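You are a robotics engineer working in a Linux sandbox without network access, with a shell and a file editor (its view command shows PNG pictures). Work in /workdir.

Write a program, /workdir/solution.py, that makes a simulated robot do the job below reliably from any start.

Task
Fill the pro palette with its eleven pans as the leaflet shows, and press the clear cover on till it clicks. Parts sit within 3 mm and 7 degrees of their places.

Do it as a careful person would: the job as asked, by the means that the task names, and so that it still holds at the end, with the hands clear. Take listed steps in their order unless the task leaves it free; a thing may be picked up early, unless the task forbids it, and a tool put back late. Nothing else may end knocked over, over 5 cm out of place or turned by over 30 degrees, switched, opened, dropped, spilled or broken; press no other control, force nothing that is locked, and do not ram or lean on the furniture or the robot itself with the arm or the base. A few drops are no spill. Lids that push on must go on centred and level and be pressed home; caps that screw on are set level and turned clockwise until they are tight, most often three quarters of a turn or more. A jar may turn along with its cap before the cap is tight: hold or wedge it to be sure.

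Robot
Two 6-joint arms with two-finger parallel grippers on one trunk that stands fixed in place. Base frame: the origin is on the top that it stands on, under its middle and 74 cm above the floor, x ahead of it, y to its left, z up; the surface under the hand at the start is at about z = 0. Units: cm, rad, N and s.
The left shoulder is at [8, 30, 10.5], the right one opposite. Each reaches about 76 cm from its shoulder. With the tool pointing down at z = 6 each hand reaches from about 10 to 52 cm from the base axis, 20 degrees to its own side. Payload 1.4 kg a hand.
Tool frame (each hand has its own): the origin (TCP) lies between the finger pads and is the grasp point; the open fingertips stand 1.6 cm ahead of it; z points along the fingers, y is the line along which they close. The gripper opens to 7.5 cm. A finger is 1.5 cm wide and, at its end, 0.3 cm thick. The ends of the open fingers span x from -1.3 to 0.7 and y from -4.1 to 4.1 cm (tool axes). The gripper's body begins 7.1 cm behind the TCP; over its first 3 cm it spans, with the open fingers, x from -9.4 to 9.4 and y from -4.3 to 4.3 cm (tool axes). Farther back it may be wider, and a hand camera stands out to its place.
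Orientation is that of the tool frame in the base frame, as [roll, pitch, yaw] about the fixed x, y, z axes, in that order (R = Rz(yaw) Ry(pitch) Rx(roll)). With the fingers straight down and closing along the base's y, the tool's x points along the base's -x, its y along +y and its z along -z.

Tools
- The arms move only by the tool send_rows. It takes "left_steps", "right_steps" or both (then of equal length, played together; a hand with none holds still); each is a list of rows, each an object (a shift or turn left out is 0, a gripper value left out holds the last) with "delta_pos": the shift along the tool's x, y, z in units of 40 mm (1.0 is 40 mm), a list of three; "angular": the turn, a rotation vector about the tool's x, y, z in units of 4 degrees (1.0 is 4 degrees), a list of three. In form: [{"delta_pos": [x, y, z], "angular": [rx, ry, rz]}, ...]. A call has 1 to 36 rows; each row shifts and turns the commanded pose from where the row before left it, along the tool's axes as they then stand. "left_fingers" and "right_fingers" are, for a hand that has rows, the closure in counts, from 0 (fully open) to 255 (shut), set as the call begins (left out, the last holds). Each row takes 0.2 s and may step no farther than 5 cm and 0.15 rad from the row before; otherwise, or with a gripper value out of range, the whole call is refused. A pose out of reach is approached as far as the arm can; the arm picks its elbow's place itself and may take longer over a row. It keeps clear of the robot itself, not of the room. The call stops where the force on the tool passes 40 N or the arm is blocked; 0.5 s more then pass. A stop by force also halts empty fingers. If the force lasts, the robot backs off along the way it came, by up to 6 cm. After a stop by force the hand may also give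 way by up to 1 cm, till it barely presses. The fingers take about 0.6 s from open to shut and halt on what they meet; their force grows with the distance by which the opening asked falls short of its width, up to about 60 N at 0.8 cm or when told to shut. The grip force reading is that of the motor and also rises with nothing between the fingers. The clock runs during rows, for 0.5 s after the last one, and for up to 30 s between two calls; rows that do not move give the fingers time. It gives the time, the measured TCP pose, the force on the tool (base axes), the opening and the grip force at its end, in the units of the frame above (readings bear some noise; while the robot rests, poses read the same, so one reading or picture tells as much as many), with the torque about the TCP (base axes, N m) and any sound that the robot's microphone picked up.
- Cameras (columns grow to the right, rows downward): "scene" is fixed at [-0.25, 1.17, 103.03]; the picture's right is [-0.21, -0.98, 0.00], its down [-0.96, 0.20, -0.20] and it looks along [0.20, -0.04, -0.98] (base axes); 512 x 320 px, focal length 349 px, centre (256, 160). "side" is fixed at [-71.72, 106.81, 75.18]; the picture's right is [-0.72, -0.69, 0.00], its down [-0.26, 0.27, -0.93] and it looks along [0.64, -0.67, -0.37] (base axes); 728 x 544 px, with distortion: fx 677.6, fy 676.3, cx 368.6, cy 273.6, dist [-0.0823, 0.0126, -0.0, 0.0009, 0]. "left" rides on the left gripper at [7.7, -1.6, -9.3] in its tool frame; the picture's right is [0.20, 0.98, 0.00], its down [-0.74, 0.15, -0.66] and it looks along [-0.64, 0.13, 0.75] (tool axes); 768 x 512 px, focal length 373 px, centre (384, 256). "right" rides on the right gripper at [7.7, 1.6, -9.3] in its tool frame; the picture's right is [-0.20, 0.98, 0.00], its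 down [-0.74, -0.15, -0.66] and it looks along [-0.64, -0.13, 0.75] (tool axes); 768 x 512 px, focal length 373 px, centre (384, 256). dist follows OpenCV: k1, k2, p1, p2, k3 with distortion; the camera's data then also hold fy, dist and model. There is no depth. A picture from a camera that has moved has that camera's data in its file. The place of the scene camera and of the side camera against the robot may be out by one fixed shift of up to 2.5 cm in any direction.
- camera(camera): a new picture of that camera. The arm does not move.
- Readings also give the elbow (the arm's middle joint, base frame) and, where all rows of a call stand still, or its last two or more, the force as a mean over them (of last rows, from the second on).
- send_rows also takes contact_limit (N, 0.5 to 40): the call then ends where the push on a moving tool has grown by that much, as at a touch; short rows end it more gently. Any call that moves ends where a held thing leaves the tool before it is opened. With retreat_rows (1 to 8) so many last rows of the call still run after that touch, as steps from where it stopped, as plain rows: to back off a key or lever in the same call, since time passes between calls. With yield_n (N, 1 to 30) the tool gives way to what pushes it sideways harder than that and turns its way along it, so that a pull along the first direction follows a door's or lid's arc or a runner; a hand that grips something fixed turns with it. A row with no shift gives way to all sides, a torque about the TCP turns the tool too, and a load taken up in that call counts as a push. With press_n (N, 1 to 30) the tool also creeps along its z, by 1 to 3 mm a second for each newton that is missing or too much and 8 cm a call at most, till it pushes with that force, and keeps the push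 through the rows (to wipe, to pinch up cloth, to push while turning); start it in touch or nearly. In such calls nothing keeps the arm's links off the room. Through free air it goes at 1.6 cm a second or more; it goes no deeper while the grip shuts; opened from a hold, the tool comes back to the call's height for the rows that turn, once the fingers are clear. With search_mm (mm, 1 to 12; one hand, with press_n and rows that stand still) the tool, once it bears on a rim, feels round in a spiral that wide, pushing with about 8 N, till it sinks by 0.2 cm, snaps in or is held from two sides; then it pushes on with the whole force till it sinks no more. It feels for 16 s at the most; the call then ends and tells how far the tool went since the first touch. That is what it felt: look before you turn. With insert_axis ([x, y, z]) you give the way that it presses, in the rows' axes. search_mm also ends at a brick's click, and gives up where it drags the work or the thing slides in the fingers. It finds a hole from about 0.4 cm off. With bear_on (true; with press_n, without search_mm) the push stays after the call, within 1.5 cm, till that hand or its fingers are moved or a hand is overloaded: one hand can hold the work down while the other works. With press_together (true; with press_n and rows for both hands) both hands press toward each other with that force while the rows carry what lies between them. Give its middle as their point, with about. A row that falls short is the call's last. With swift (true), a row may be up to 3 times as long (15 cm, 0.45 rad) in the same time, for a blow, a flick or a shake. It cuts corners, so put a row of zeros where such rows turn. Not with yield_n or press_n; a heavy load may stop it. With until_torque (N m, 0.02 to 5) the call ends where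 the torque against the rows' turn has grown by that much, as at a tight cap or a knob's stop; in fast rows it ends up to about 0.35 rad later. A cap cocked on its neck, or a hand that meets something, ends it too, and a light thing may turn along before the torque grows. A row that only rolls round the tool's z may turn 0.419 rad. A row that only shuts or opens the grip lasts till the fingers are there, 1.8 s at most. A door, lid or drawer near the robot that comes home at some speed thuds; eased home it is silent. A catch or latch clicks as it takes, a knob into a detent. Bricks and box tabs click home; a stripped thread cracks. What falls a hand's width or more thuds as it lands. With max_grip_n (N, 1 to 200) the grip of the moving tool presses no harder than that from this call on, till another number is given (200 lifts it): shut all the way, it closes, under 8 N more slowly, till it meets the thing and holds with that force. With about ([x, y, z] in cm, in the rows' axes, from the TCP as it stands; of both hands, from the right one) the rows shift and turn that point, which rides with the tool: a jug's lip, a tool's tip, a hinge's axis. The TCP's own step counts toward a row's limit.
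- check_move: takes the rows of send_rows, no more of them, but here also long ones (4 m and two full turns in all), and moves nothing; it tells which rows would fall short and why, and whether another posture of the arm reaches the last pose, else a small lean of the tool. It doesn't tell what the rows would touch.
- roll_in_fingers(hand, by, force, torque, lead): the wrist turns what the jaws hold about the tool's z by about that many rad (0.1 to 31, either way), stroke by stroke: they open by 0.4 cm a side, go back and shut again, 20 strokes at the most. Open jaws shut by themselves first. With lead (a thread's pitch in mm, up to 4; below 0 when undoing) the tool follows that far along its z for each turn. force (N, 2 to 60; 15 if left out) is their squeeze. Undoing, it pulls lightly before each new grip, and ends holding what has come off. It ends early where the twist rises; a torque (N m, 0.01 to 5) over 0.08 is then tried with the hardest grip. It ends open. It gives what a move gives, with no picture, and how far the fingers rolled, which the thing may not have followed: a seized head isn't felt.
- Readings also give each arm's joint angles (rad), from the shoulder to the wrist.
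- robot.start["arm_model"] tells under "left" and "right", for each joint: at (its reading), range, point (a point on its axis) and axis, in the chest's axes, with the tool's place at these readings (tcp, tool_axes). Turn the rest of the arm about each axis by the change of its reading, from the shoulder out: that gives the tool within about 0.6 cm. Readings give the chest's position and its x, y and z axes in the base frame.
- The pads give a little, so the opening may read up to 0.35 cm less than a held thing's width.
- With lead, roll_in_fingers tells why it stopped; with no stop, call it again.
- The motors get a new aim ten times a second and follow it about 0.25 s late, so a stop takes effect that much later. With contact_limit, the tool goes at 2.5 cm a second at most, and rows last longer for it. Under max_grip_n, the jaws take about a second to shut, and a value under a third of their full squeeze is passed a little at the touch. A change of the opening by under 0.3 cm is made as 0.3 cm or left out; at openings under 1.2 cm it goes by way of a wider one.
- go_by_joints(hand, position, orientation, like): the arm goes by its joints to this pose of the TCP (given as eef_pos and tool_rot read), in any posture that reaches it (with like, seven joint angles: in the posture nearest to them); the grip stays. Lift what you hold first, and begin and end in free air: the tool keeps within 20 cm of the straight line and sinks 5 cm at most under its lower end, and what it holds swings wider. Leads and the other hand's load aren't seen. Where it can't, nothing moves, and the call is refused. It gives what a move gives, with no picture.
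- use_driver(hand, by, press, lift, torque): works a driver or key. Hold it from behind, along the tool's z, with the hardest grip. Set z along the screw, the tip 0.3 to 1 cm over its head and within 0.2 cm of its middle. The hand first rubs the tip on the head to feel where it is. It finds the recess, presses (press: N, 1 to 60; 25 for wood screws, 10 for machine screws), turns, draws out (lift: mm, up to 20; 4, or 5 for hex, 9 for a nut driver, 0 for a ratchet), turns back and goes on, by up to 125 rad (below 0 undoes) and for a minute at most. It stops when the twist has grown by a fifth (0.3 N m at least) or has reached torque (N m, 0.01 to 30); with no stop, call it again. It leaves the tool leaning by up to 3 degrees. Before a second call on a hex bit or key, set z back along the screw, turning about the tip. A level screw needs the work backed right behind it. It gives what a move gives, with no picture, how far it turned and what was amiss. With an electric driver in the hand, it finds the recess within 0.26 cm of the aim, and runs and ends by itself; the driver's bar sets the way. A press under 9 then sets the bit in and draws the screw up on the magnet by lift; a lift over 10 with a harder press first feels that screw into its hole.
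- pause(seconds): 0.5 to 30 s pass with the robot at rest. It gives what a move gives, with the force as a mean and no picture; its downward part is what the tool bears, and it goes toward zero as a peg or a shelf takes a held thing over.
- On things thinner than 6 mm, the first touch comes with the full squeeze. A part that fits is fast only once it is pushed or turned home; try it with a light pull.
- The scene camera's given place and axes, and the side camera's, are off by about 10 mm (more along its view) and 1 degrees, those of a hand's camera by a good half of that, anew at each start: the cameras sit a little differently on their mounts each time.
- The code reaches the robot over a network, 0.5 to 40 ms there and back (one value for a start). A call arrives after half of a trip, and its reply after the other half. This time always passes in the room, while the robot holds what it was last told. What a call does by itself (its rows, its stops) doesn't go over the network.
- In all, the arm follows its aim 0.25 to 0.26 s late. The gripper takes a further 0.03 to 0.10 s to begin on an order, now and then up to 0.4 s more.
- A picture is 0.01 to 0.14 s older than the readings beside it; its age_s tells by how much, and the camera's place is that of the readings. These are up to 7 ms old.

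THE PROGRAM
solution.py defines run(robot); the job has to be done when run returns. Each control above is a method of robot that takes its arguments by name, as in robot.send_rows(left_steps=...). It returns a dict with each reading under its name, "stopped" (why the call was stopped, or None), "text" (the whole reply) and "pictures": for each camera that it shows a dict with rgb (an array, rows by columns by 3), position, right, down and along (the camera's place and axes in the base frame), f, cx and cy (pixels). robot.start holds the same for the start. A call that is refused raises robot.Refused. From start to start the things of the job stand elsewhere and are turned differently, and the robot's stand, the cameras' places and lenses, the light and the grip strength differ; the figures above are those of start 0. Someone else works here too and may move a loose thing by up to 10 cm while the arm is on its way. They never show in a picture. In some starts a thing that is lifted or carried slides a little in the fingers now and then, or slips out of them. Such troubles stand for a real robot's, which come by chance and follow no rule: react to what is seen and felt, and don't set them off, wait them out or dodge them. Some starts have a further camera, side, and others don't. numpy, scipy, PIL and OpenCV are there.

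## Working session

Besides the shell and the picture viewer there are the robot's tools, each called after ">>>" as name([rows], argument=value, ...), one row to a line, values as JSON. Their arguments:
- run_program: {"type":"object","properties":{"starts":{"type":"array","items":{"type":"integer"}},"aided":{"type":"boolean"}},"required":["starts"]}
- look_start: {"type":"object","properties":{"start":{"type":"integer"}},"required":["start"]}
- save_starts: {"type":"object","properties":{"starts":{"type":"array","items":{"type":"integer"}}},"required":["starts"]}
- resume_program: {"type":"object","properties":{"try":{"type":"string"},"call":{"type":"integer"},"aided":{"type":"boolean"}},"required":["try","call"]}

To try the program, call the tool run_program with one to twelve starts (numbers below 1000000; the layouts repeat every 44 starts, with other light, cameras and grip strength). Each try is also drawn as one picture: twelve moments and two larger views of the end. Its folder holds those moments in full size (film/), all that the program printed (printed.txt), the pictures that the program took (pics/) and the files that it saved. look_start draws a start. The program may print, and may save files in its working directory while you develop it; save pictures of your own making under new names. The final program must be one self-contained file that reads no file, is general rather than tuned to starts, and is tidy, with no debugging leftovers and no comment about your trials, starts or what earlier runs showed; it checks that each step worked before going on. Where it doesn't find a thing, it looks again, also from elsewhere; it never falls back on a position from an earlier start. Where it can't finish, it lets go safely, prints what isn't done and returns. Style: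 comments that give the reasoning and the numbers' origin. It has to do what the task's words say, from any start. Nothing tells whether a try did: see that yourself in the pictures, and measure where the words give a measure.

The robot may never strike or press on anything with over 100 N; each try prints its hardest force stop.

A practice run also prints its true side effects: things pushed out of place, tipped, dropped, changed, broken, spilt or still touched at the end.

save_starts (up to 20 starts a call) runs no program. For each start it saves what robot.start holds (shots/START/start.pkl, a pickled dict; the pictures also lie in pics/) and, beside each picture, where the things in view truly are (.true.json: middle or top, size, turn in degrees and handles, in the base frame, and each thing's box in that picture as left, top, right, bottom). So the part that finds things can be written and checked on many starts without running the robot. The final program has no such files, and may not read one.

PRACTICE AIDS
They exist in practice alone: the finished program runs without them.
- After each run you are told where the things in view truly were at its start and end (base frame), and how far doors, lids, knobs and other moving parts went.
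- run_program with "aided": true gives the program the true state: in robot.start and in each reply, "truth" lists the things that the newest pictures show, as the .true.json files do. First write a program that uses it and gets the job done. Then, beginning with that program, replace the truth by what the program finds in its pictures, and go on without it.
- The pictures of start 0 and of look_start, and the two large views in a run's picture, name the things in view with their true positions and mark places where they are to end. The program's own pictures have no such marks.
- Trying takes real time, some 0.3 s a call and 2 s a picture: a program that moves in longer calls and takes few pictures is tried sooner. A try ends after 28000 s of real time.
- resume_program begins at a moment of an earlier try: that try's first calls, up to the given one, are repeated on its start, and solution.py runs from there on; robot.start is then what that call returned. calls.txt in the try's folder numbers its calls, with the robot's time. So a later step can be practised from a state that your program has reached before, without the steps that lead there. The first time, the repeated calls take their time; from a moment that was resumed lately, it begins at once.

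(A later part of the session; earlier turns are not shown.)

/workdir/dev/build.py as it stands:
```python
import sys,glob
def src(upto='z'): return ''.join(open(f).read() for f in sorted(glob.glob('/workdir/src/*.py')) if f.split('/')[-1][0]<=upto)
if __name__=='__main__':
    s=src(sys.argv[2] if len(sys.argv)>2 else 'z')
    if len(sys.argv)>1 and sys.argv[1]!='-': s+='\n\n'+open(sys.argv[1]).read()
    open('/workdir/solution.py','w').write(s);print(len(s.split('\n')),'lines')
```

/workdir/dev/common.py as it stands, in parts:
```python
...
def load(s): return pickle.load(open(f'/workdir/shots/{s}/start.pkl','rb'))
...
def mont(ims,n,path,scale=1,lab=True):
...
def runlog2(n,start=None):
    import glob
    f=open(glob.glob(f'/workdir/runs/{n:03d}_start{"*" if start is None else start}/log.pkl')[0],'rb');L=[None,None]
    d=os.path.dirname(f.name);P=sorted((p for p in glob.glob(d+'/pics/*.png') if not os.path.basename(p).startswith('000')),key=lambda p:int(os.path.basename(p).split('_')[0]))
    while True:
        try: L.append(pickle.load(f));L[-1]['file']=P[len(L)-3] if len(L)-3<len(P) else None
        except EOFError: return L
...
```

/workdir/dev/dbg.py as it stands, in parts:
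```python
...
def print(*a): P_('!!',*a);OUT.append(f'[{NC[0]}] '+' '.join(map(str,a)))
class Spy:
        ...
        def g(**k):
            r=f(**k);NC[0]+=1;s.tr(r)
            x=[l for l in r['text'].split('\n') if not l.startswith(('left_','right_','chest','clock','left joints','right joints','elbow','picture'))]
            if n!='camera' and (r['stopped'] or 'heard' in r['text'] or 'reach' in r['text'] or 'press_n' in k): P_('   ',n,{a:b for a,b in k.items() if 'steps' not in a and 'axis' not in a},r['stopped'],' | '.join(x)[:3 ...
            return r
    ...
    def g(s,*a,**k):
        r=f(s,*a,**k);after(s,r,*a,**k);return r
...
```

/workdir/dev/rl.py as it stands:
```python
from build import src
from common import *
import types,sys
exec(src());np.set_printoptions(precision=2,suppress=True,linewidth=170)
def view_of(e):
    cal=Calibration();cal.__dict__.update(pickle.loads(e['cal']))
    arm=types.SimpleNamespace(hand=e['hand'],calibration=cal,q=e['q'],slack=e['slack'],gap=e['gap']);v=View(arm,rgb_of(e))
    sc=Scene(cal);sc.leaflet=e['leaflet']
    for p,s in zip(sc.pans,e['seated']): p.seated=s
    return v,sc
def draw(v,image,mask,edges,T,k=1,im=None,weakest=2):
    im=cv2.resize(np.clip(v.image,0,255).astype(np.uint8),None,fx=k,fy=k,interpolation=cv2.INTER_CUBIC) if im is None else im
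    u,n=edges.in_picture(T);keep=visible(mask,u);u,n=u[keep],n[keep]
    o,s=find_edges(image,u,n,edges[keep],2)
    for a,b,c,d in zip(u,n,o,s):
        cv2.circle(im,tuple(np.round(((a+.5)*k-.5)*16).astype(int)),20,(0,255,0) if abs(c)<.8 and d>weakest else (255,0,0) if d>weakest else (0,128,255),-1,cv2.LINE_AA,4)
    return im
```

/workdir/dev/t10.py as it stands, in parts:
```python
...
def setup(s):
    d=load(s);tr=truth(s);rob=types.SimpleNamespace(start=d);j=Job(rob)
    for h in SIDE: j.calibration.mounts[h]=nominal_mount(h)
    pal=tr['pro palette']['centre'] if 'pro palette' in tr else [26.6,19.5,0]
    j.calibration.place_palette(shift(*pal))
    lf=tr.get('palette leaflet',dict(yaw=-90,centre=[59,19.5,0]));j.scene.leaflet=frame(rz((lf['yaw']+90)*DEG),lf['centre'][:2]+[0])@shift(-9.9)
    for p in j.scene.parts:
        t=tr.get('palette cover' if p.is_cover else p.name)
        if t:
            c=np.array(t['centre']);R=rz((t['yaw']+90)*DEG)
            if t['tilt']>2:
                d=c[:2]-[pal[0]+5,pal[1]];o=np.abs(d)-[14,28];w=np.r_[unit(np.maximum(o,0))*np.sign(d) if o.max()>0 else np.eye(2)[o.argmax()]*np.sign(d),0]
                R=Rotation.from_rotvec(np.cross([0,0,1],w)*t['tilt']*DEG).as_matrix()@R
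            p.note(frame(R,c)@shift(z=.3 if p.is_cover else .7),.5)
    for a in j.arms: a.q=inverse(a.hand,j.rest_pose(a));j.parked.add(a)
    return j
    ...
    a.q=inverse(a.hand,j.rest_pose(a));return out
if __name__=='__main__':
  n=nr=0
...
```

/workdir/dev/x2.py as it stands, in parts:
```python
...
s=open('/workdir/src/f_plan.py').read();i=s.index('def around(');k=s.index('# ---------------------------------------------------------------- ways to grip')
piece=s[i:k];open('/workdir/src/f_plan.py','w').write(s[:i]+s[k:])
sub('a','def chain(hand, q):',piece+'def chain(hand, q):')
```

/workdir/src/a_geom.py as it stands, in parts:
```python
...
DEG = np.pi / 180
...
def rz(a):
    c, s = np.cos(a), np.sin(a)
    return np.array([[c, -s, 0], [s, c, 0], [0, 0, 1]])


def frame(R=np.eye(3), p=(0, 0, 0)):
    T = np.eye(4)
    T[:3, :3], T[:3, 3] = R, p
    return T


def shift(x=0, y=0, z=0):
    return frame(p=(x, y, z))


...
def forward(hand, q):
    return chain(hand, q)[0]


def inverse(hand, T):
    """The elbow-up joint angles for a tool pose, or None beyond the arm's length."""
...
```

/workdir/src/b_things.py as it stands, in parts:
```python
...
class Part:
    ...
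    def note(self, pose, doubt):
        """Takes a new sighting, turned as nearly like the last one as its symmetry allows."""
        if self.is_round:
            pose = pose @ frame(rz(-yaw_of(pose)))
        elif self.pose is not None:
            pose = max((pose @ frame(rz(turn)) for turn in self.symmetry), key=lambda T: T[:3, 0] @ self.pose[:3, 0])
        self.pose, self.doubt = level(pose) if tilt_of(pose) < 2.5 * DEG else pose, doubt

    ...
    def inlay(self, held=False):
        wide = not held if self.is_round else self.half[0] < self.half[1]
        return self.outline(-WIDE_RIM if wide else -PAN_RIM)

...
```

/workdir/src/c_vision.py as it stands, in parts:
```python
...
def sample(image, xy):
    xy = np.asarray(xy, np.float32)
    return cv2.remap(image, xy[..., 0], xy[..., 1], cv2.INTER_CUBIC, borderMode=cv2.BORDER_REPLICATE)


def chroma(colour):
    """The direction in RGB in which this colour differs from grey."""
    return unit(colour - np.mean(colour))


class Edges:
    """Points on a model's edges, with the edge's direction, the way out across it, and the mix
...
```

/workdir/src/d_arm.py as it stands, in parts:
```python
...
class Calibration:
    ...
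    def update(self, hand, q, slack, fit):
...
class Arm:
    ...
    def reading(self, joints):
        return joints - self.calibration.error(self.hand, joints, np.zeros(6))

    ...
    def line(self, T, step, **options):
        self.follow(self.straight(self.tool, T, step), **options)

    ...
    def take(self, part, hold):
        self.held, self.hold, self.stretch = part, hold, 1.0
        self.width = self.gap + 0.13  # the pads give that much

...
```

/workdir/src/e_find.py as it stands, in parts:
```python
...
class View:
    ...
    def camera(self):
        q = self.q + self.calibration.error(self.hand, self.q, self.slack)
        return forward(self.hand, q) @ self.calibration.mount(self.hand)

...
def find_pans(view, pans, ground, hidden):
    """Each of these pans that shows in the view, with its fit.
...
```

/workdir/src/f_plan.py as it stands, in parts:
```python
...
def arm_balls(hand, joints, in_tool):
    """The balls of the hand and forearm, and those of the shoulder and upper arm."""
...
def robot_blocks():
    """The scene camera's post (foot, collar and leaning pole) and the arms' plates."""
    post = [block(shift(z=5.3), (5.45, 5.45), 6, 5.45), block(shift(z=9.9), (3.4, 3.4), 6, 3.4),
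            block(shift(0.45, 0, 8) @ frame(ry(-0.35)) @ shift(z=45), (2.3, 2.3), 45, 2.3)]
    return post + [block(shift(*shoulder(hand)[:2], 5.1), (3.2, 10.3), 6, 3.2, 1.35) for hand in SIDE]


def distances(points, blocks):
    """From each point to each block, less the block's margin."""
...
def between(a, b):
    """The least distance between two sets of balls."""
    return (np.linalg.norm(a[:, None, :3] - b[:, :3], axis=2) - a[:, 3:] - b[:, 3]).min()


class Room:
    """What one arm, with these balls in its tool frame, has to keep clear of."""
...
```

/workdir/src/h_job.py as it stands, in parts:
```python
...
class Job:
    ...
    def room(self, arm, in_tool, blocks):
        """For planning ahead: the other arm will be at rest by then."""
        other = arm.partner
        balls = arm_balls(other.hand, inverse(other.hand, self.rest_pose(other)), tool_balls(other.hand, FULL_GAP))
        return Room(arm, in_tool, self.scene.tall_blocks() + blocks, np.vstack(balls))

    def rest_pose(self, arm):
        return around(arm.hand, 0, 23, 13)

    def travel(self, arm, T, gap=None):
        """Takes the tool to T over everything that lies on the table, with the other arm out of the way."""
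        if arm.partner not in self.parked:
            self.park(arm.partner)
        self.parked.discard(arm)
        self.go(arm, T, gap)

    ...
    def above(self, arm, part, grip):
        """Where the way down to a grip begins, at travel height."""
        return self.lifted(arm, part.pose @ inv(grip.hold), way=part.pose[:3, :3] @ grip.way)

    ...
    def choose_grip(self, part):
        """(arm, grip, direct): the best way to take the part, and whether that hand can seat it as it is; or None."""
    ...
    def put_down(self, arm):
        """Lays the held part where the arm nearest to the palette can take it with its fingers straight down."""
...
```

```bash
cd /workdir/dev; cat > t29.py <<'E'
from rl import *
import time
def job_at(run,s,i):
    L=runlog2(run,s);e=L[i];d=load(s%44);j=Job(types.SimpleNamespace(start=d));j.calibration.__dict__.update(pickle.loads(e['cal']));j.scene.leaflet=e['leaflet']
    for a in j.arms:
        a.q=a.reading(inverse(a.hand,j.rest_pose(a)));j.parked.add(a);a.follow=lambda path,a=a,**k:(print('path',len(path)),setattr(a,'q',a.reading(path[-1])))
    arm=[a for a in j.arms if a.hand==e['hand']][0];arm.q=e['q'];arm.gap=e['gap'];j.parked.discard(arm)
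    for p,sd in zip(j.scene.pans,e['seated']): p.seated=sd
    for p in j.scene.parts:
        t=e['truth'].get('palette cover' if p.is_cover else p.name)
        if t: p.note(frame(rz((t['yaw']+90)*DEG),t['centre'])@shift(z=.3 if p.is_cover else .7),.5)
        if p.name==e['held']: arm.take(p,e['hold'])
    return j,arm
def explain(room,q):
    o=[]
    for qq in (q,room.arm.reading(q)):
        b,u=arm_balls(room.arm.hand,qq,room.in_tool);D=distances(b[:,:3],robot_blocks())-b[:,3:];o.append(f'robot {D.min():.2f} {np.unravel_index(D.argmin(),D.shape)[1]}/{np.unravel_index(D.argmin(),D.shape)[0]} self {between(b[:len(room.in_tool)],u):.2f}')
    b,u=arm_balls(room.arm.hand,q,room.in_tool);D=distances(b[:,:3],room.blocks)-b[:,3:]
    return o,f'blocks {D.min():.2f} {np.unravel_index(D.argmin(),D.shape)[1]} other {between(np.vstack([b,u]),room.other_arm)-2:.2f}'
if __name__=='__main__':
    _r=Room.route
    def route(s,goal):
        print('from',s.arm.joints,explain(s,s.arm.joints));print('to',goal,forward(s.arm.hand,goal)[:3,3],explain(s,goal));t=time.time();r=_r(s,goal);print('route',r and len(r),'%.1f s'%(time.time()-t));return r
    Room.route=route
    j,arm=job_at(21,9,45)
    try: j.look=lambda a:1/0;j.put_down(arm)
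    except (Setback,ZeroDivisionError) as e: print(e)
    j,arm=job_at(21,40,49);p=j.scene.pans[7];p.note(shift(1.7,18.6,1.6),.5);a,g,d=j.choose_grip(p);print(a.hand,g.pitch/DEG)
    try: j.travel(a,j.above(a,p,g),g.gap)
    except Setback as e: print(e)
E
python t29.py; sed -n 1,19p ../runs/021_start2/dbg.txt | cut -c1-200; python - <<'E'
from rl import *
L=runlog2(21,2);ims=[]
for i in range(2,19):
    v,sc=view_of(L[i])
    if not sc.has_palette: continue
    for p,f in find_pans(v,[sc.pans[1]],sc.ground,sc.hidden).items():
        print(i,(v.camera@f.pose)[:3,3],f.match,f.seen);im=draw(v,v.linear,v.mask,Edges(*p.inlay(),-chroma(p.colour),ceiling=0),f.pose);ims.append(im)
mont(ims[:4],2,'a.png',0.9)
E
```

```text
from [ 0.84 -0.35  2.31  1.31  1.62 -0.7 ] (['robot 4.36 3/85 self 2.97', 'robot 3.84 3/85 self 2.46'], 'blocks 0.98 3 other 32.08')
to [ 2.23  0.65  1.42  1.2   2.23 -1.4 ] [-7.27 -9.56  7.56] (['robot 1.18 2/97 self 21.19', 'robot 0.93 2/97 self 21.01'], 'blocks 1.10 3 other 15.76')
route None 9.0 s
there is no clear way for the left arm
left -29.000000000000004
from [1.14 0.67 1.16 1.3  1.56 0.08] (['robot 13.27 1/65 self 13.76', 'robot 14.11 1/65 self 13.31'], 'blocks 0.92 3 other 4.32')
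to [ 2.16  0.17  2.08  1.39  1.67 -0.17] [ 0.08 16.98  6.81] (['robot 1.01 2/70 self 2.42', 'robot 0.61 2/70 self 2.47'], 'blocks 1.10 3 other 28.55')
route None 2.2 s
there is no clear way for the left arm
[5] look 2 l [29.3  6.6 12.2] pal 0.93/415 s1.9 corr 0.78 2.2 
[8] look 3 r [ 24.  -12.1  12.7] pal 1.00/493 s3.4 corr 0.67 2.4 
[10] look 4 r [ 31.1 -23.3   9. ] pal 0.84/502 s2.0 corr 0.07 0.6 
[12] look 5 r [ 25.8 -30.   15.3] pal 0.96/520 s1.3 corr 0.11 0.4 
[14] look 6 r [34.3 -1.8  9.3] pal 0.97/515 s1.7 corr 0.06 0.3 
[17] look 7 l [25.1 -4.9 14.7] pal 0.95/511 s4.0 corr 0.74 1.1 
[19] look 8 l [14.4 -1.5  8.5] pal 0.92/513 s6.1 corr 0.67 1.3 
[21] look 9 l [14.5 -2.1 15.1] pal 0.95/515 s3.3 corr 0.29 0.7 
[21] palette [ 26.3  -15.87  -0.  ] [26.6, -15.5, 1.8] leaflet [ 47.6  -16.1   -0.03] [58.3, -16.3, 13.3] -93.0 cpu 16
[21] high 0.9; cont 52.9; face 0.9 t16/14; oran 1.0 t13/14; pink 0.9; red  0.4; gree 0.5; purp 0.5; teal 0.5; yell 0.5; blue 0.2; cove 0.4 t4/4
[21] grip highlighter pan at [ 40.3 -20.9   1.8] tilt 0 right pitch 0 gap 6.8 cost 0.0 direct cpu 17
[24] look 10 r [ 40.3 -21.1   6.7]  - 
[31] look 11 r [ 30.3 -22.2   7.5] pal 0.95/222 s2.3 corr 0.07 0.2 held d 0.24 0.5 depth 0.83 aside 0.11 up 3.30 tilt 0.3 turn 0.4
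[33] look 12 r [ 30.3 -22.1   5.2] pal 0.94/203 s2.1 corr 0.10 0.2 held d 0.01 0.4 depth 0.82 aside 0.20 up 1.04 tilt 0.6 turn 0.2
[34]       trim 1 miss mm [ 0.3 -0.1] height 0.43
[35]       entered highlighter pan aside 0.04 up 0.01 stretch 1.000
[38] look 13 r [ 30.5 -22.2   7.1] pal 0.79/237 s3.0 corr 0.17 0.4 
[38]    home highlighter pan True 0.05 -0.06 0.3 0.3
[38] grip contour pan at [ -9.2 -10.6   1.5] tilt 0 right pitch 0 gap 6.8 cost 0.0 direct cpu 18
2 [-6.91 18.15  1.47] 0.9090909090909091 22
7 [ 35.35 -36.22   2.71] 0.7777777777777778 36
9 [ -9.22 -10.59   1.54] 0.75 40
14 [-19.33   2.72   1.39] 0.7222222222222222 18
```

View /workdir/dev/a.png

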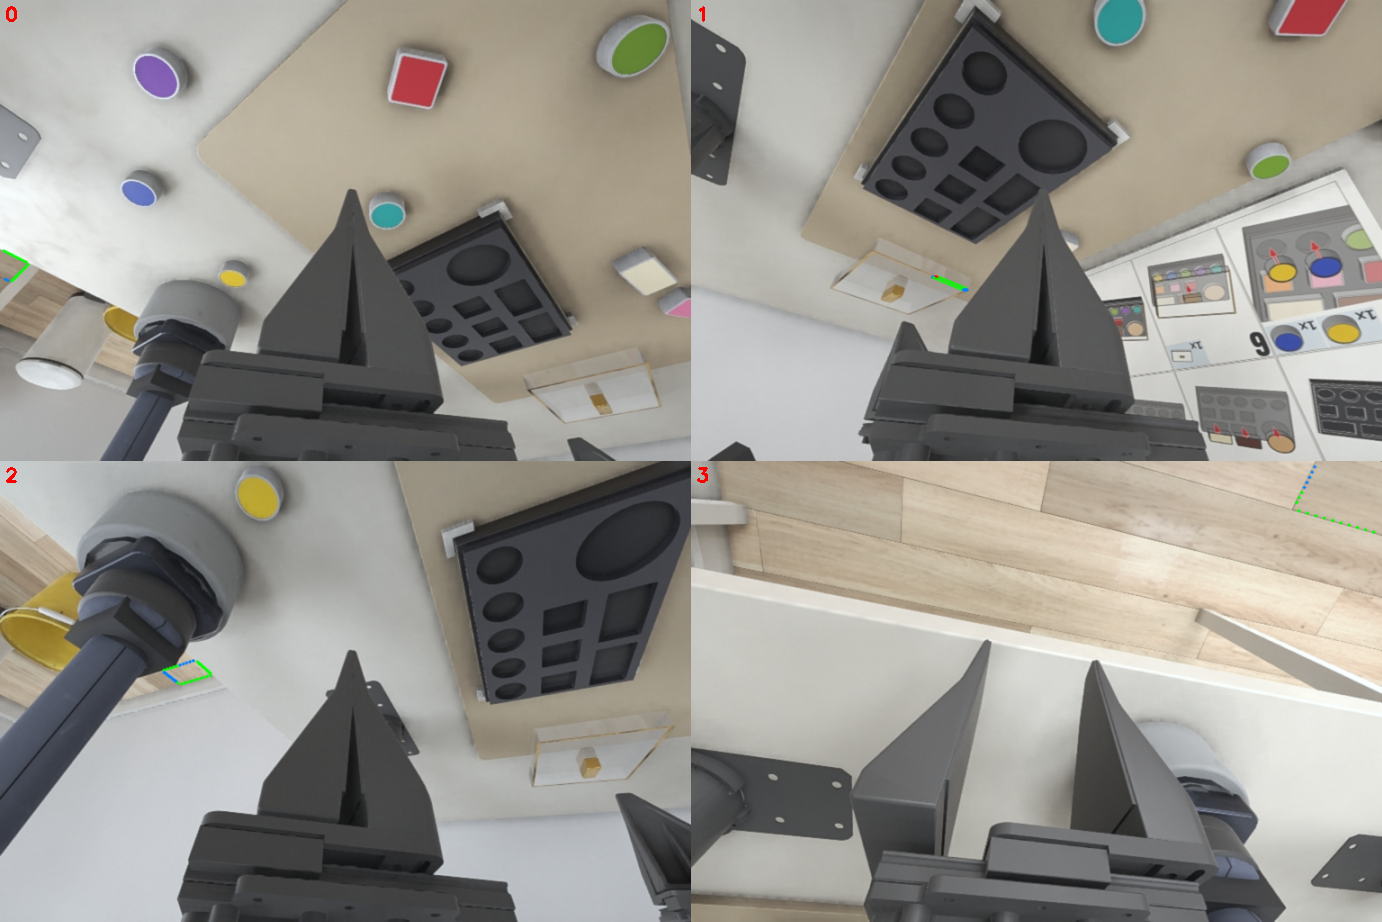

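```bash
cd /workdir/dev; cat > t30.py <<'E'
from rl import *
ims=[];lab=[]
for s in (0,6,9,26,32,38,30,27):
    d=load(s);c=d['pictures']['scene']
    y,x=np.meshgrid(np.linspace(70,-70,700),np.linspace(20,-20,200));P=np.c_[x.ravel(),y.ravel(),0*x.ravel()]-c['position']
    z=P@c['along'];uv=np.c_[P@c['right']/z*c['f']+c['cx'],P@c['down']/z*c['f']+c['cy']]
    im=sample(np.asarray(c['rgb']),uv.reshape(200,700,2))
    for k in (0,-5,-10): cv2.line(im,(0,100-5*k),(700,100-5*k),(255,0,0),1)
    ims.append(im);lab.append(s)
mont(ims,2,'a.png',lab=lab)
E
python t30.py
```

```text
(no output)
```

View /workdir/dev/a.png

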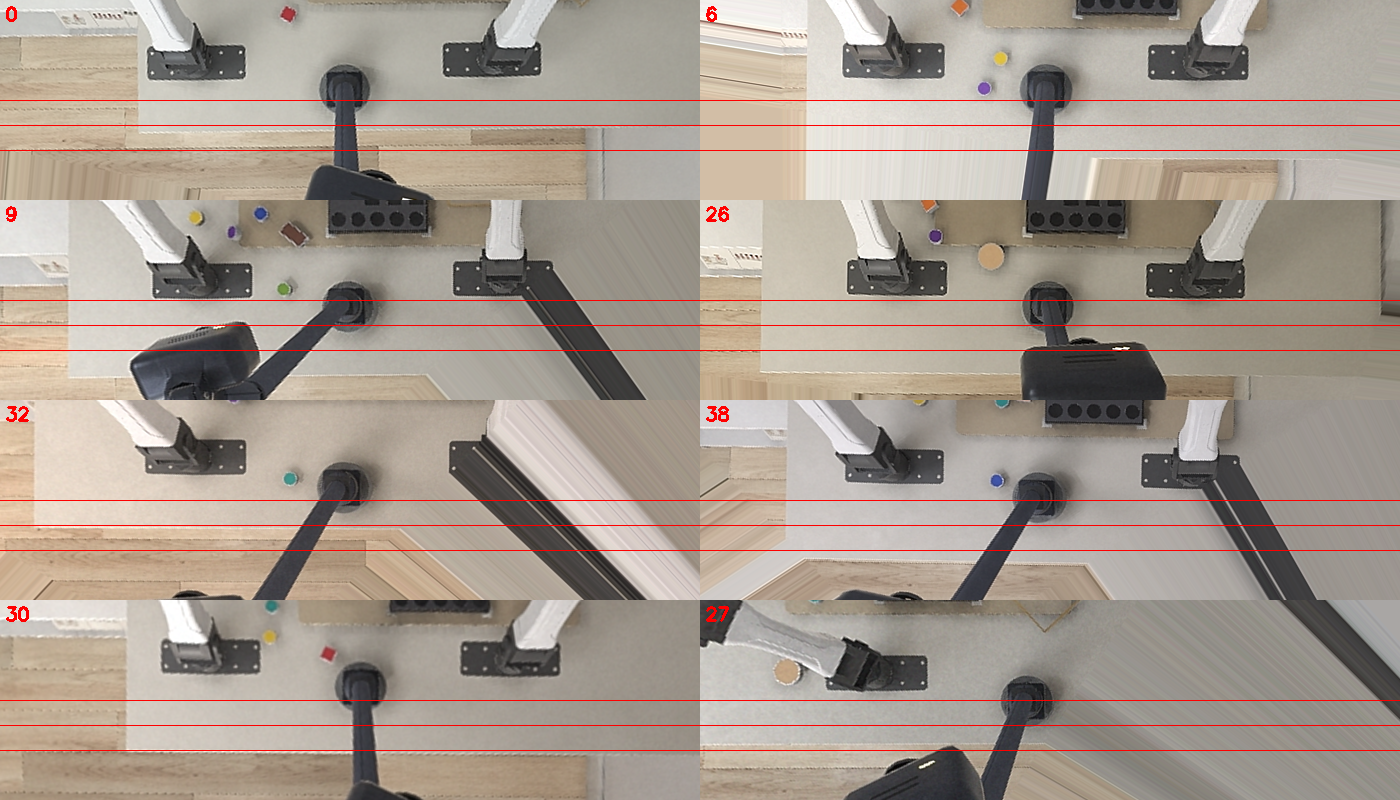

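```bash
cd /workdir; ls; ls dev | head -80; wc -l src/*; cat src/a_geom.py src/b_things.py src/c_vision.py
```

```text
dev
pics
runs
shots
solution.py
src
start0
a.png
b.png
ba1.pkl
ba1.py
ba2.pkl
ba2.py
build.py
c.png
common.py
ctl.pkl
dbg.py
e.py
e1.py
e2.py
e3.py
e4.py
e5.py
e6.py
e7.py
e8.py
e9.py
ed.py
fing.pkl
fing.py
fing2.py
kf.py
kin.py
lag.py
lib0.py
m0.png
m1.png
m2.png
m3.png
mont.py
mounts.pkl
o1.txt
o2.txt
pf.py
pr.sh
q.py
rl.py
st.py
t1.py
t10.py
t11.py
t12.py
t13.py
t14.py
t15.py
t16.py
t17.py
t18.py
t19.py
t19b.py
t2.py
t20.py
t21.py
t22.py
t23.py
t24.py
t25.py
t26.py
t27.py
t28.py
t29.py
t3.py
t30.py
t4.py
t5.py
t6.py
t7.py
t8.py
t9.py
v1.py
v2.py
v3.py
vis0.py
x1.py
x2.py
x3.py
  173 src/a_geom.py
  111 src/b_things.py
  181 src/c_vision.py
  272 src/d_arm.py
  242 src/e_find.py
  172 src/f_plan.py
  132 src/g_scene.py
  581 src/h_job.py
 1864 total
import functools
import itertools

import cv2
import numpy as np
from scipy.sparse.csgraph import dijkstra
from scipy.spatial.transform import Rotation

DEG = np.pi / 180
UP = np.array([0, 0, 1.0])


# ---------------------------------------------------------------- poses

def rx(a):
    c, s = np.cos(a), np.sin(a)
    return np.array([[1, 0, 0], [0, c, -s], [0, s, c]])


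def ry(a):
    c, s = np.cos(a), np.sin(a)
    return np.array([[c, 0, s], [0, 1, 0], [-s, 0, c]])


def rz(a):
    c, s = np.cos(a), np.sin(a)
    return np.array([[c, -s, 0], [s, c, 0], [0, 0, 1]])


def frame(R=np.eye(3), p=(0, 0, 0)):
    T = np.eye(4)
    T[:3, :3], T[:3, 3] = R, p
    return T


def shift(x=0, y=0, z=0):
    return frame(p=(x, y, z))


def inv(T):
    return frame(T[:3, :3].T, -T[:3, :3].T @ T[:3, 3])


def apply(T, points):
    return np.asarray(points) @ T[:3, :3].T + T[:3, 3]


def to_pose(d):
    """The pose of a shift (cm) and a rotation vector (rad)."""
    return frame(cv2.Rodrigues(np.array(d[3:], float))[0], d[:3])


def to_vector(T):
    return np.r_[T[:3, 3], Rotation.from_matrix(T[:3, :3]).as_rotvec()]


def yaw_of(T):
    return np.arctan2(T[1, 0], T[0, 0])


def tilt_of(T):
    return np.arccos(np.clip(T[2, 2], -1, 1))


def wrap(a, period=2 * np.pi):
    return (a + period / 2) % period - period / 2


def unit(v):
    v = np.asarray(v, float)
    return v / np.maximum(np.linalg.norm(v, axis=-1, keepdims=True), 1e-9)


def grid(*axes):
    return np.stack(np.meshgrid(*axes), -1).reshape(-1, len(axes))


def span(half, step):
    return np.arange(-round(half / step), round(half / step) + 1) * step


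def level(T):
    return frame(rz(yaw_of(T)), T[:3, 3])


def pointing_down(yaw, pitch=0.0):
    """Tool axes with the fingers down; the hand faces `yaw`, and `pitch` swings the tips that way."""
    return rz(yaw) @ ry(-pitch) @ np.diag([-1.0, 1, -1])


# ---------------------------------------------------------------- arm geometry
# Lengths and joint ranges are those of robot.start["arm_model"]; the arms mirror each other.

SIDE = {"left": 1.0, "right": -1.0}
UPPER_ARM, FOREARM, WRIST, HAND = 26.4, (24.5, 6.0), 7.4, (16.63, 4.4)
Q_LOW = np.array([-2.583, -1.536, 0.035, -1.536, 0.035, -2.059])
Q_HIGH = np.array([3.019, 2.059, 3.054, 1.536, 3.107, 2.059])
TOOL_IN_FLANGE = np.array([[0, 0, 1.0], [0, 1, 0], [-1, 0, 0]])


def shoulder(hand):
    return np.array([6, 30 * SIDE[hand], 10.49])


def around(hand, swing, radius, z, roll=0.0, pitch=0.0):
    """A tool pose given round the arm's own axis."""
    x, y, _ = shoulder(hand)
    return frame(pointing_down(swing + roll, pitch), (x + radius * np.cos(swing), y + radius * np.sin(swing), z))


def radius_of(hand, T):
    return np.linalg.norm(T[:2, 3] - shoulder(hand)[:2])


def chain(hand, q):
    """The tool's pose, and a point on and the direction of each joint's axis."""
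    s = SIDE[hand]
    R1 = rz(-s * q[0])
    p2 = shoulder(hand) + R1 @ [2, 0, 0]
    R2 = R1 @ ry(q[1])
    p3 = p2 + R2 @ [0, 0, UPPER_ARM]
    R3 = R2 @ ry(q[2] - np.pi / 2)
    p4 = p3 + R3 @ [FOREARM[0], 0, FOREARM[1]]
    R4 = R3 @ ry(q[3])
    p5 = p4 + R4 @ [WRIST, 0, 0]
    R5 = R4 @ rz(s * (q[4] - np.pi / 2))
    R6 = R5 @ rx(-s * q[5])
    tool = frame(R6 @ TOOL_IN_FLANGE, p5 + R6 @ [HAND[0], 0, -HAND[1]])
    points = np.array([shoulder(hand), p2, p3, p4, p5, p5])
    axes = np.array([[0, 0, -s], R1[:, 1], R1[:, 1], R1[:, 1], s * R4[:, 2], -s * R5[:, 0]])
    return tool, points, axes


def forward(hand, q):
    return chain(hand, q)[0]


def inverse(hand, T):
    """The elbow-up joint angles for a tool pose, or None beyond the arm's length."""
    s, R = SIDE[hand], T[:3, :3]
    wrist = T[:3, 3] - HAND[0] * R[:, 2] - HAND[1] * R[:, 0] - shoulder(hand)
    swing = np.arctan2(wrist[1], wrist[0])
    M = rz(-swing) @ R @ TOOL_IN_FLANGE.T
    dip = np.arctan2(-M[2, 0], M[0, 0])
    r = np.hypot(wrist[0], wrist[1]) - 2 - WRIST * np.cos(dip)
    z = wrist[2] + WRIST * np.sin(dip)
    fore = np.hypot(*FOREARM)
    cosine = (r * r + z * z - UPPER_ARM ** 2 - fore ** 2) / (2 * UPPER_ARM * fore)
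    if abs(cosine) > 1:
        return None
    bend = np.arccos(cosine)
    q2 = np.arctan2(r, z) - np.arctan2(fore * np.sin(bend), UPPER_ARM + fore * cosine)
    q3 = bend + np.arctan2(FOREARM[1], FOREARM[0])
    return np.array([-s * swing, q2, q3, dip - q2 - q3 + np.pi / 2,
                     np.pi / 2 + s * np.arcsin(np.clip(M[1, 0], -1, 1)), -s * np.arctan2(-M[1, 2], M[1, 1])])


def gravity_torque(hand, q):
    """Rough joint torques (N m) from the links' weight; only their pattern matters, for the sag."""
    tool, p, axes = chain(hand, q)
    centres = np.array([(p[1] + p[2]) / 2, (p[2] + p[3]) / 2, (p[3] + p[4]) / 2, p[4], apply(tool, [-4, 0, -10])])
    weights = 9.81 * np.array([1.5, 1.0, 0.45, 0.4, 0.8])
    torque = np.zeros(6)
    for j in range(1, 6):
        lever = weights[j - 1:] @ (centres[j - 1:] - p[j]) / 100
        torque[j] = lever[0] * axes[j, 1] - lever[1] * axes[j, 0]
    return torque


def jacobian(hand, q, at):
    """Shift of the point `at` and turn (base axes) for a radian of each joint."""
    _, p, axes = chain(hand, q)
    return np.vstack([np.cross(axes, at - p).T, axes.T])


# ---------------------------------------------------------------- the things
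# Sizes (cm) were measured in hand-camera pictures. Each thing's frame has z up and its origin in
# the middle of its top face; the leaflet's lies in the middle of its foot.

BOARD_TOP = 0.8
BOARD_HALF, BOARD_MIDDLE = (14.0, 28.0), 5.0   # its brackets hold the palette 5 cm off its middle
PALETTE_TOP = 2.8
INSERT_HALF = (6.265, 9.465)      # the palette's raised middle, which holds the wells
CASE_HALF = (6.6, 9.8)            # the palette's outline, and the cover's
CASE_EDGE = 0.95                  # how far under the top that outline shows
PAN_HEIGHT = 1.4
PAN_RIM = 0.14                    # bare metal round the colour
WIDE_RIM = 0.152                  # as it shows on the oblong pans, and on round ones that the fingers don't shade
WELL_PLAY = 0.04                  # a well is this much wider than its pan on each side
SEAT_DEPTH = 0.6                  # how far a pan sinks into its well, and the cover over the insert
COVER_HEIGHT = 2.0                # without its handle
BAND_WIDTH = 0.32                 # the gold frame on its top
HANDLE_HALF, HANDLE_HEIGHT = (0.8, 2.25), 1.4
GOLD = np.array([178.0, 155, 88])
LEAFLET_HALF, LEAFLET_LENGTH, LEAFLET_LEAN = 21.0, 30.7, 30 * DEG
# The leaflet's eight pictures: from, to (to the left), from, to (up the sheet), darkness.
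LEAFLET_PRINT = [(11.3, 20, 3, 11.3, 0.45), (1, 9.4, 3.5, 7.5, 0.3), (-9.2, -0.9, 5.2, 9.7, 0.6),
                 (-19.7, -10.6, 3.9, 10, 0.65), (11, 19, 17.2, 22, 0.8), (1, 9.3, 16.9, 22, 0.45),
                 (-9.2, -0.9, 16.9, 22, 0.45), (-19.2, -10.9, 16.9, 22, 0.45)]


def circle(radius, z=0.0, count=40):
    """Points on an outline and their outward normals."""
    a = (np.arange(count) + 0.5) * 2 * np.pi / count
    out = np.c_[np.cos(a), np.sin(a), np.zeros(count)]
    return radius * out + [0, 0, z], out


def rectangle(half_x, half_y, z=0.0, count=10, corner=0.3):
    """As circle(), with `count` points a side and none within `corner` of a corner."""
    points, normals = [], []
    for nx, ny in ((1, 0), (0, 1), (-1, 0), (0, -1)):
        along = np.linspace(-1, 1, count)[:, None] * ((half_y if nx else half_x) - corner)
        points.append([nx * half_x, ny * half_y, z] + along * [-ny, nx, 0])
        normals.append(np.tile([nx, ny, 0.0], (count, 1)))
    return np.vstack(points), np.vstack(normals)


class Part:
    """A pan or the cover: a flat block that has a seat on the palette."""

    def __init__(self, name, colour, half, height, seat, is_round=False):
        self.name, self.colour, self.half, self.height = name, np.array(colour, float), half, height
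        self.is_round, self.is_cover = is_round, name == "cover"
        self.seat = shift(*seat, height - SEAT_DEPTH)  # its pose in the palette's frame when it is home
        self.pose = None                               # where it was last seen, in the base frame
        self.doubt = np.inf                            # and how far that may be out
        self.seated = False

    def note(self, pose, doubt):
        """Takes a new sighting, turned as nearly like the last one as its symmetry allows."""
        if self.is_round:
            pose = pose @ frame(rz(-yaw_of(pose)))
        elif self.pose is not None:
            pose = max((pose @ frame(rz(turn)) for turn in self.symmetry), key=lambda T: T[:3, 0] @ self.pose[:3, 0])
        self.pose, self.doubt = level(pose) if tilt_of(pose) < 2.5 * DEG else pose, doubt

    def outline(self, grow=0.0, z=0.0):
        if self.is_round:
            return circle(self.half[0] + grow, z)
        return rectangle(self.half[0] + grow, self.half[1] + grow, z)

    def inlay(self, held=False):
        wide = not held if self.is_round else self.half[0] < self.half[1]
        return self.outline(-WIDE_RIM if wide else -PAN_RIM)

    def hull(self, grow=0.0):
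        if self.is_round:
            ring = circle(self.half[0] + grow, 0, 12)[0]
        else:
            ring = rectangle(self.half[0] + grow, self.half[1] + grow, 0, 4, 0)[0]
        return np.vstack([ring, ring - [0, 0, self.height]])

    @property
    def symmetry(self):
        """The turns about z after which it looks the same."""
        count = 24 if self.is_round else 4 if self.half[0] == self.half[1] else 2
        return np.arange(count) * 2 * np.pi / count


def make_pans():
    """The pans in the leaflet's order (its steps 2 to 5), each with the well that it shows for it.

    The palette's x runs from the row of small round wells to the big ones. The colours are RGB
    in pictures that are balanced so that the fingers come out grey.
    """
    small, big, oblong = (1.4, 1.4), (2.6, 2.6), (1.4, 2.6)
    table = [("highlighter", (218, 213, 197), oblong, (4.1, -6.4), False),
             ("contour", (82, 56, 47), oblong, (4.1, -0.2), False),
             ("face powder", (174, 147, 117), big, (3.0, 6.3), True),
             ("orange lip", (190, 106, 51), small, (0, -7.6), False),
             ("pink lip", (203, 126, 164), small, (0, -3.3), False),
             ("red lip", (148, 47, 53), small, (0, 1.0), False),
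             ("green shadow", (89, 119, 47), small, (-4.2, 0), True),
             ("purple shadow", (97, 60, 144), small, (-4.2, 3.8), True),
             ("teal shadow", (43, 133, 134), small, (-4.2, 7.6), True),
             ("yellow shadow", (200, 173, 49), small, (-4.2, -7.6), True),
             ("blue shadow", (49, 69, 148), small, (-4.2, -3.8), True)]
    return [Part(name + " pan", colour, half, PAN_HEIGHT, well, is_round) for name, colour, half, well, is_round in table]


def on_leaflet(left, up):
    """Points of the leaning sheet in the leaflet's frame."""
    return np.c_[up * np.sin(LEAFLET_LEAN), left, up * np.cos(LEAFLET_LEAN)]


# ---------------------------------------------------------------- fitting models to edges

FOCAL, CENTRE, WIDTH, HEIGHT = 373.0, np.array([383.5, 255.5]), 768, 512
GREY = np.ones(3) / 3


def project(points):
    return points[..., :2] / np.maximum(points[..., 2:], 0.5) * FOCAL + CENTRE


def sample(image, xy):
    xy = np.asarray(xy, np.float32)
    return cv2.remap(image, xy[..., 0], xy[..., 1], cv2.INTER_CUBIC, borderMode=cv2.BORDER_REPLICATE)


def chroma(colour):
    """The direction in RGB in which this colour differs from grey."""
    return unit(colour - np.mean(colour))


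class Edges:
    """Points on a model's edges, with the edge's direction, the way out across it, and the mix
    of R, G and B that rises on that way out. A rise beyond `ceiling` belongs to the background;
    `play` (cm) is how far the edge may be from where the model has it."""

    def __init__(self, points, out, rises, along=None, ceiling=np.inf, play=0.0):
        self.points, self.out = points, out
        self.rises = np.broadcast_to(rises, points.shape)
        self.along = np.c_[-out[:, 1], out[:, 0], out[:, 2] * 0] if along is None else along
        self.ceiling, self.play = np.broadcast_to(ceiling, len(points)), np.broadcast_to(play, len(points))

    def __getitem__(self, keep):
        return Edges(**{name: values[keep] for name, values in vars(self).items()})

    def __add__(self, other):
        return Edges(**{name: np.concatenate([values, getattr(other, name)]) for name, values in vars(self).items()})

    def in_picture(self, T):
        """Pixel places and outward pixel normals when the model stands at T before the camera."""
        u = project(apply(T, self.points))
        t = project(apply(T, self.points + 0.01 * self.along)) - u
        n = unit(np.c_[t[:, 1], -t[:, 0]])
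        out = project(apply(T, self.points + 0.01 * self.out)) - u
        return u, n * np.sign((n * out).sum(1))[:, None]


def cover_up(mask, points, margin=3):
    """Marks in the mask what the hull of these points (camera frame) hides."""
    if (points[:, 2] > 1).all():
        hull = cv2.convexHull(np.round(project(points)).astype(np.int32))
        cv2.fillConvexPoly(mask, hull, 1)
        cv2.polylines(mask, [hull], True, 1, 2 * margin)


def visible(mask, u):
    x, y = np.round(np.clip(u, 0, [WIDTH - 1, HEIGHT - 1])).astype(int).T
    return (x > 3) & (x < WIDTH - 4) & (y > 3) & (y < HEIGHT - 4) & (mask[y, x] == 0)


def find_edges(image, u, n, edges, reach):
    """How far along its normal the steepest rise lies from each point (px), and how steep it is."""
    s = np.arange(-reach - 1, reach + 1.01, 0.5)
    line = u[:, None] + s[None, :, None] * n[:, None]
    side = np.c_[-n[:, 1], n[:, 0]][:, None]
    profile = np.einsum("ijk,ik->ij", sum(sample(image, line + a * side) for a in (-1.2, 0, 1.2)) / 3, edges.rises)
    profile = np.minimum(profile, edges.ceiling[:, None])
    slope, s = profile[:, 2:] - profile[:, :-2], s[1:-1]
    peak = (slope[:, 1:-1] >= slope[:, :-2]) & (slope[:, 1:-1] >= slope[:, 2:])
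    score = np.where(peak, slope[:, 1:-1] * np.exp(-0.5 * (s[1:-1] / reach) ** 2), 0)
    rows, i = np.arange(len(u)), score.argmax(1) + 1
    before, top, after = slope[rows, i - 1], slope[rows, i], slope[rows, i + 1]
    offset = s[i] + np.clip(0.25 * (before - after) / np.minimum(before - 2 * top + after, -1e-6), -0.5, 0.5)
    return offset, np.where(score.max(1) > 0, top, 0)


class Fit:
    """A model's pose before the camera, drawn onto the picture's edges.

    `spread` says how far the guess may be out (cm and rad, in the model's axes); `reaches` are
    the search distances (px) of the passes. Afterwards `match` is the share of the visible edge
    points that lie on an edge, `seen` their number, and `information` the inverse covariance.
    """

    def __init__(self, image, mask, edges, guess, spread, reaches, weakest=2.0):
        self.pose, self.match, self.seen, self.information = guess, 0.0, 0, np.zeros((6, 6))
        prior = np.diag(1 / np.square(spread))
        for reach in reaches:
            u, n = edges.in_picture(self.pose)
            keep = visible(mask, u) & (apply(self.pose, edges.points)[:, 2] > 2)
            self.seen = int(keep.sum())
            if self.seen < 8:
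                self.match = 0.0
                return
            points, u, n = edges.points[keep], u[keep], n[keep]
            offset, strength = find_edges(image, u, n, edges[keep], reach)
            target, found = u + offset[:, None] * n, strength > weakest
            # Edges are good to about 0.2 px, but neighbours err alike: count each as 0.6 px.
            play = edges.play[keep] * FOCAL / apply(self.pose, points)[:, 2]
            sigma = max(0.6, reach / 4) + 2 * play
            for soft in (reach / 2, reach / 4, reach / 5, reach / 5):
                P = apply(self.pose, points)
                miss = ((project(P) - target) * n).sum(1)
                grad = FOCAL / P[:, 2:] * np.c_[n, -(n * P[:, :2]).sum(1) / P[:, 2]] @ self.pose[:3, :3]
                J = np.c_[grad, np.cross(points, grad)]
                weight = found / (1 + (miss / (soft + play)) ** 2) / sigma ** 2
                self.information = J.T @ (weight[:, None] * J)
                pull = J.T @ (weight * miss) + prior @ to_vector(inv(guess) @ self.pose)
                self.pose = self.pose @ to_pose(-np.linalg.solve(self.information + prior, pull))
            self.match = float(np.mean(found & (np.abs(miss) < 0.8 + play)))


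def slide(image, mask, edges, poses, shifts, blur, cap):
    """A coarse, wide search: which of these poses, shifted, has the picture rise most across the edges."""
    soft = np.log(cv2.GaussianBlur(image, (0, 0), blur) + 10)
    gx, gy = (cv2.Sobel(soft, cv2.CV_32F, a, 1 - a) / 8 * (mask == 0)[..., None] for a in (1, 0))
    best, best_score = poses[0], -np.inf
    for T in poses:
        n = edges.in_picture(T)[1]
        u = project(apply(T, edges.points)[None] + shifts[:, None]).astype(np.float32)
        along_x, along_y = (cv2.remap(g, u[..., 0], u[..., 1], cv2.INTER_NEAREST) for g in (gx, gy))
        rise = np.einsum("ijk,jk->ij", along_x, n[:, :1] * edges.rises) + np.einsum("ijk,jk->ij", along_y, n[:, 1:] * edges.rises)
        score = np.clip(rise, -cap, cap).mean(1)
        if score.max() > best_score:
            best, best_score = frame(p=shifts[score.argmax()]) @ T, score.max()
    return best


# ---------------------------------------------------------------- the fingers in the picture
# Corners of one finger as (x, outward from its pad, z) in the tool frame, triangulated from both
# hand cameras: the tip's three, then two up the edge that faces the camera, two up the far edge.
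FINGER = np.array([[0.495, 0.001, 1.385], [0.565, 0.268, 1.422], [-0.541, 0, 1.37],
                   [0.575, 0.753, -1.336], [0.59, 1.859, -4.0], [-1.873, 0.008, -0.1], [-3.779, 0.14, -2.2]])
TIP = 1.4


def nominal_mount(hand):
    """The hand camera in the tool frame, as the robot's description gives it."""
    s = SIDE[hand]
    along = unit([-0.643, 0.133 * s, 0.754])
    right = np.array([0.2035 * s, 0.979, 0])
    right = unit(right - along * (right @ along))
    return frame(np.array([right, np.cross(along, right), along]).T, [7.73, -1.59 * s, -9.32])


def finger_edges(gap):
    """The outline of the open, dark fingers against a lighter ground."""
    points, along, out = [], [], []
    for s in (1, -1):
        corner = FINGER * [1, s, 1] + [0, s * gap / 2, 0]
        for a, b, count, start, end, way in ((0, 1, 2, 0.3, 0.7, (0, 0, 1)), (1, 3, 10, 0.1, 0.93, (0, s, 0)),
                                             (3, 4, 12, 0.07, 1, (0, s, 0)), (0, 2, 5, 0.2, 0.85, (0, -s, 0)),
                                             (2, 5, 8, 0.12, 1, (0, -s, 0)), (5, 6, 8, 0, 1, (0, -s, 0))):
            points.append(corner[a] + np.linspace(start, end, count)[:, None] * (corner[b] - corner[a]))
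            along += [corner[b] - corner[a]] * count
            out += [way] * count
    return Edges(np.vstack(points), np.array(out, float), GREY, np.array(along))


def finger_mask(mount, gap):
    """What the fingers and the gripper's body hide."""
    mask = np.zeros((HEIGHT, WIDTH), np.uint8)
    tip = np.vstack([FINGER[[0, 1, 2, 3, 5]], [[0.6, 0, -1.4], [-0.55, 0.27, 1.4], [-2.9, 0.75, -1.3]]])
    root = np.vstack([FINGER[[3, 4, 5, 6]], [[0.6, 0, -1.4], [0.7, 0, -6.5], [0.7, 2.6, -5.6], [-8.2, 0, -7]]])
    for s, part in itertools.product((1, -1), (tip, root)):
        cover_up(mask, apply(inv(mount), part * [1, s, 1] + [0, s * gap / 2, 0]))
    mask[430:] = 1
    return mask


def prepare(rgb):
    return cv2.GaussianBlur(np.asarray(rgb, np.float32), (0, 0), 0.6)


def fit_mount(hand, image, gap):
    """The tool's pose before its camera, from the open fingers' outline."""
    edges, free = finger_edges(gap), np.zeros((HEIGHT, WIDTH), np.uint8)
    shifts = grid(span(1.75, 0.125), span(1.75, 0.125), span(2.2, 0.2))
    guess = slide(image, free, edges, [inv(nominal_mount(hand))], shifts, 2.5, 0.06)
    return Fit(image, free, edges, guess, [0.5, 0.5, 0.5, 0.008, 0.008, 0.008], (10, 6, 3, 2, 2), 6)
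```

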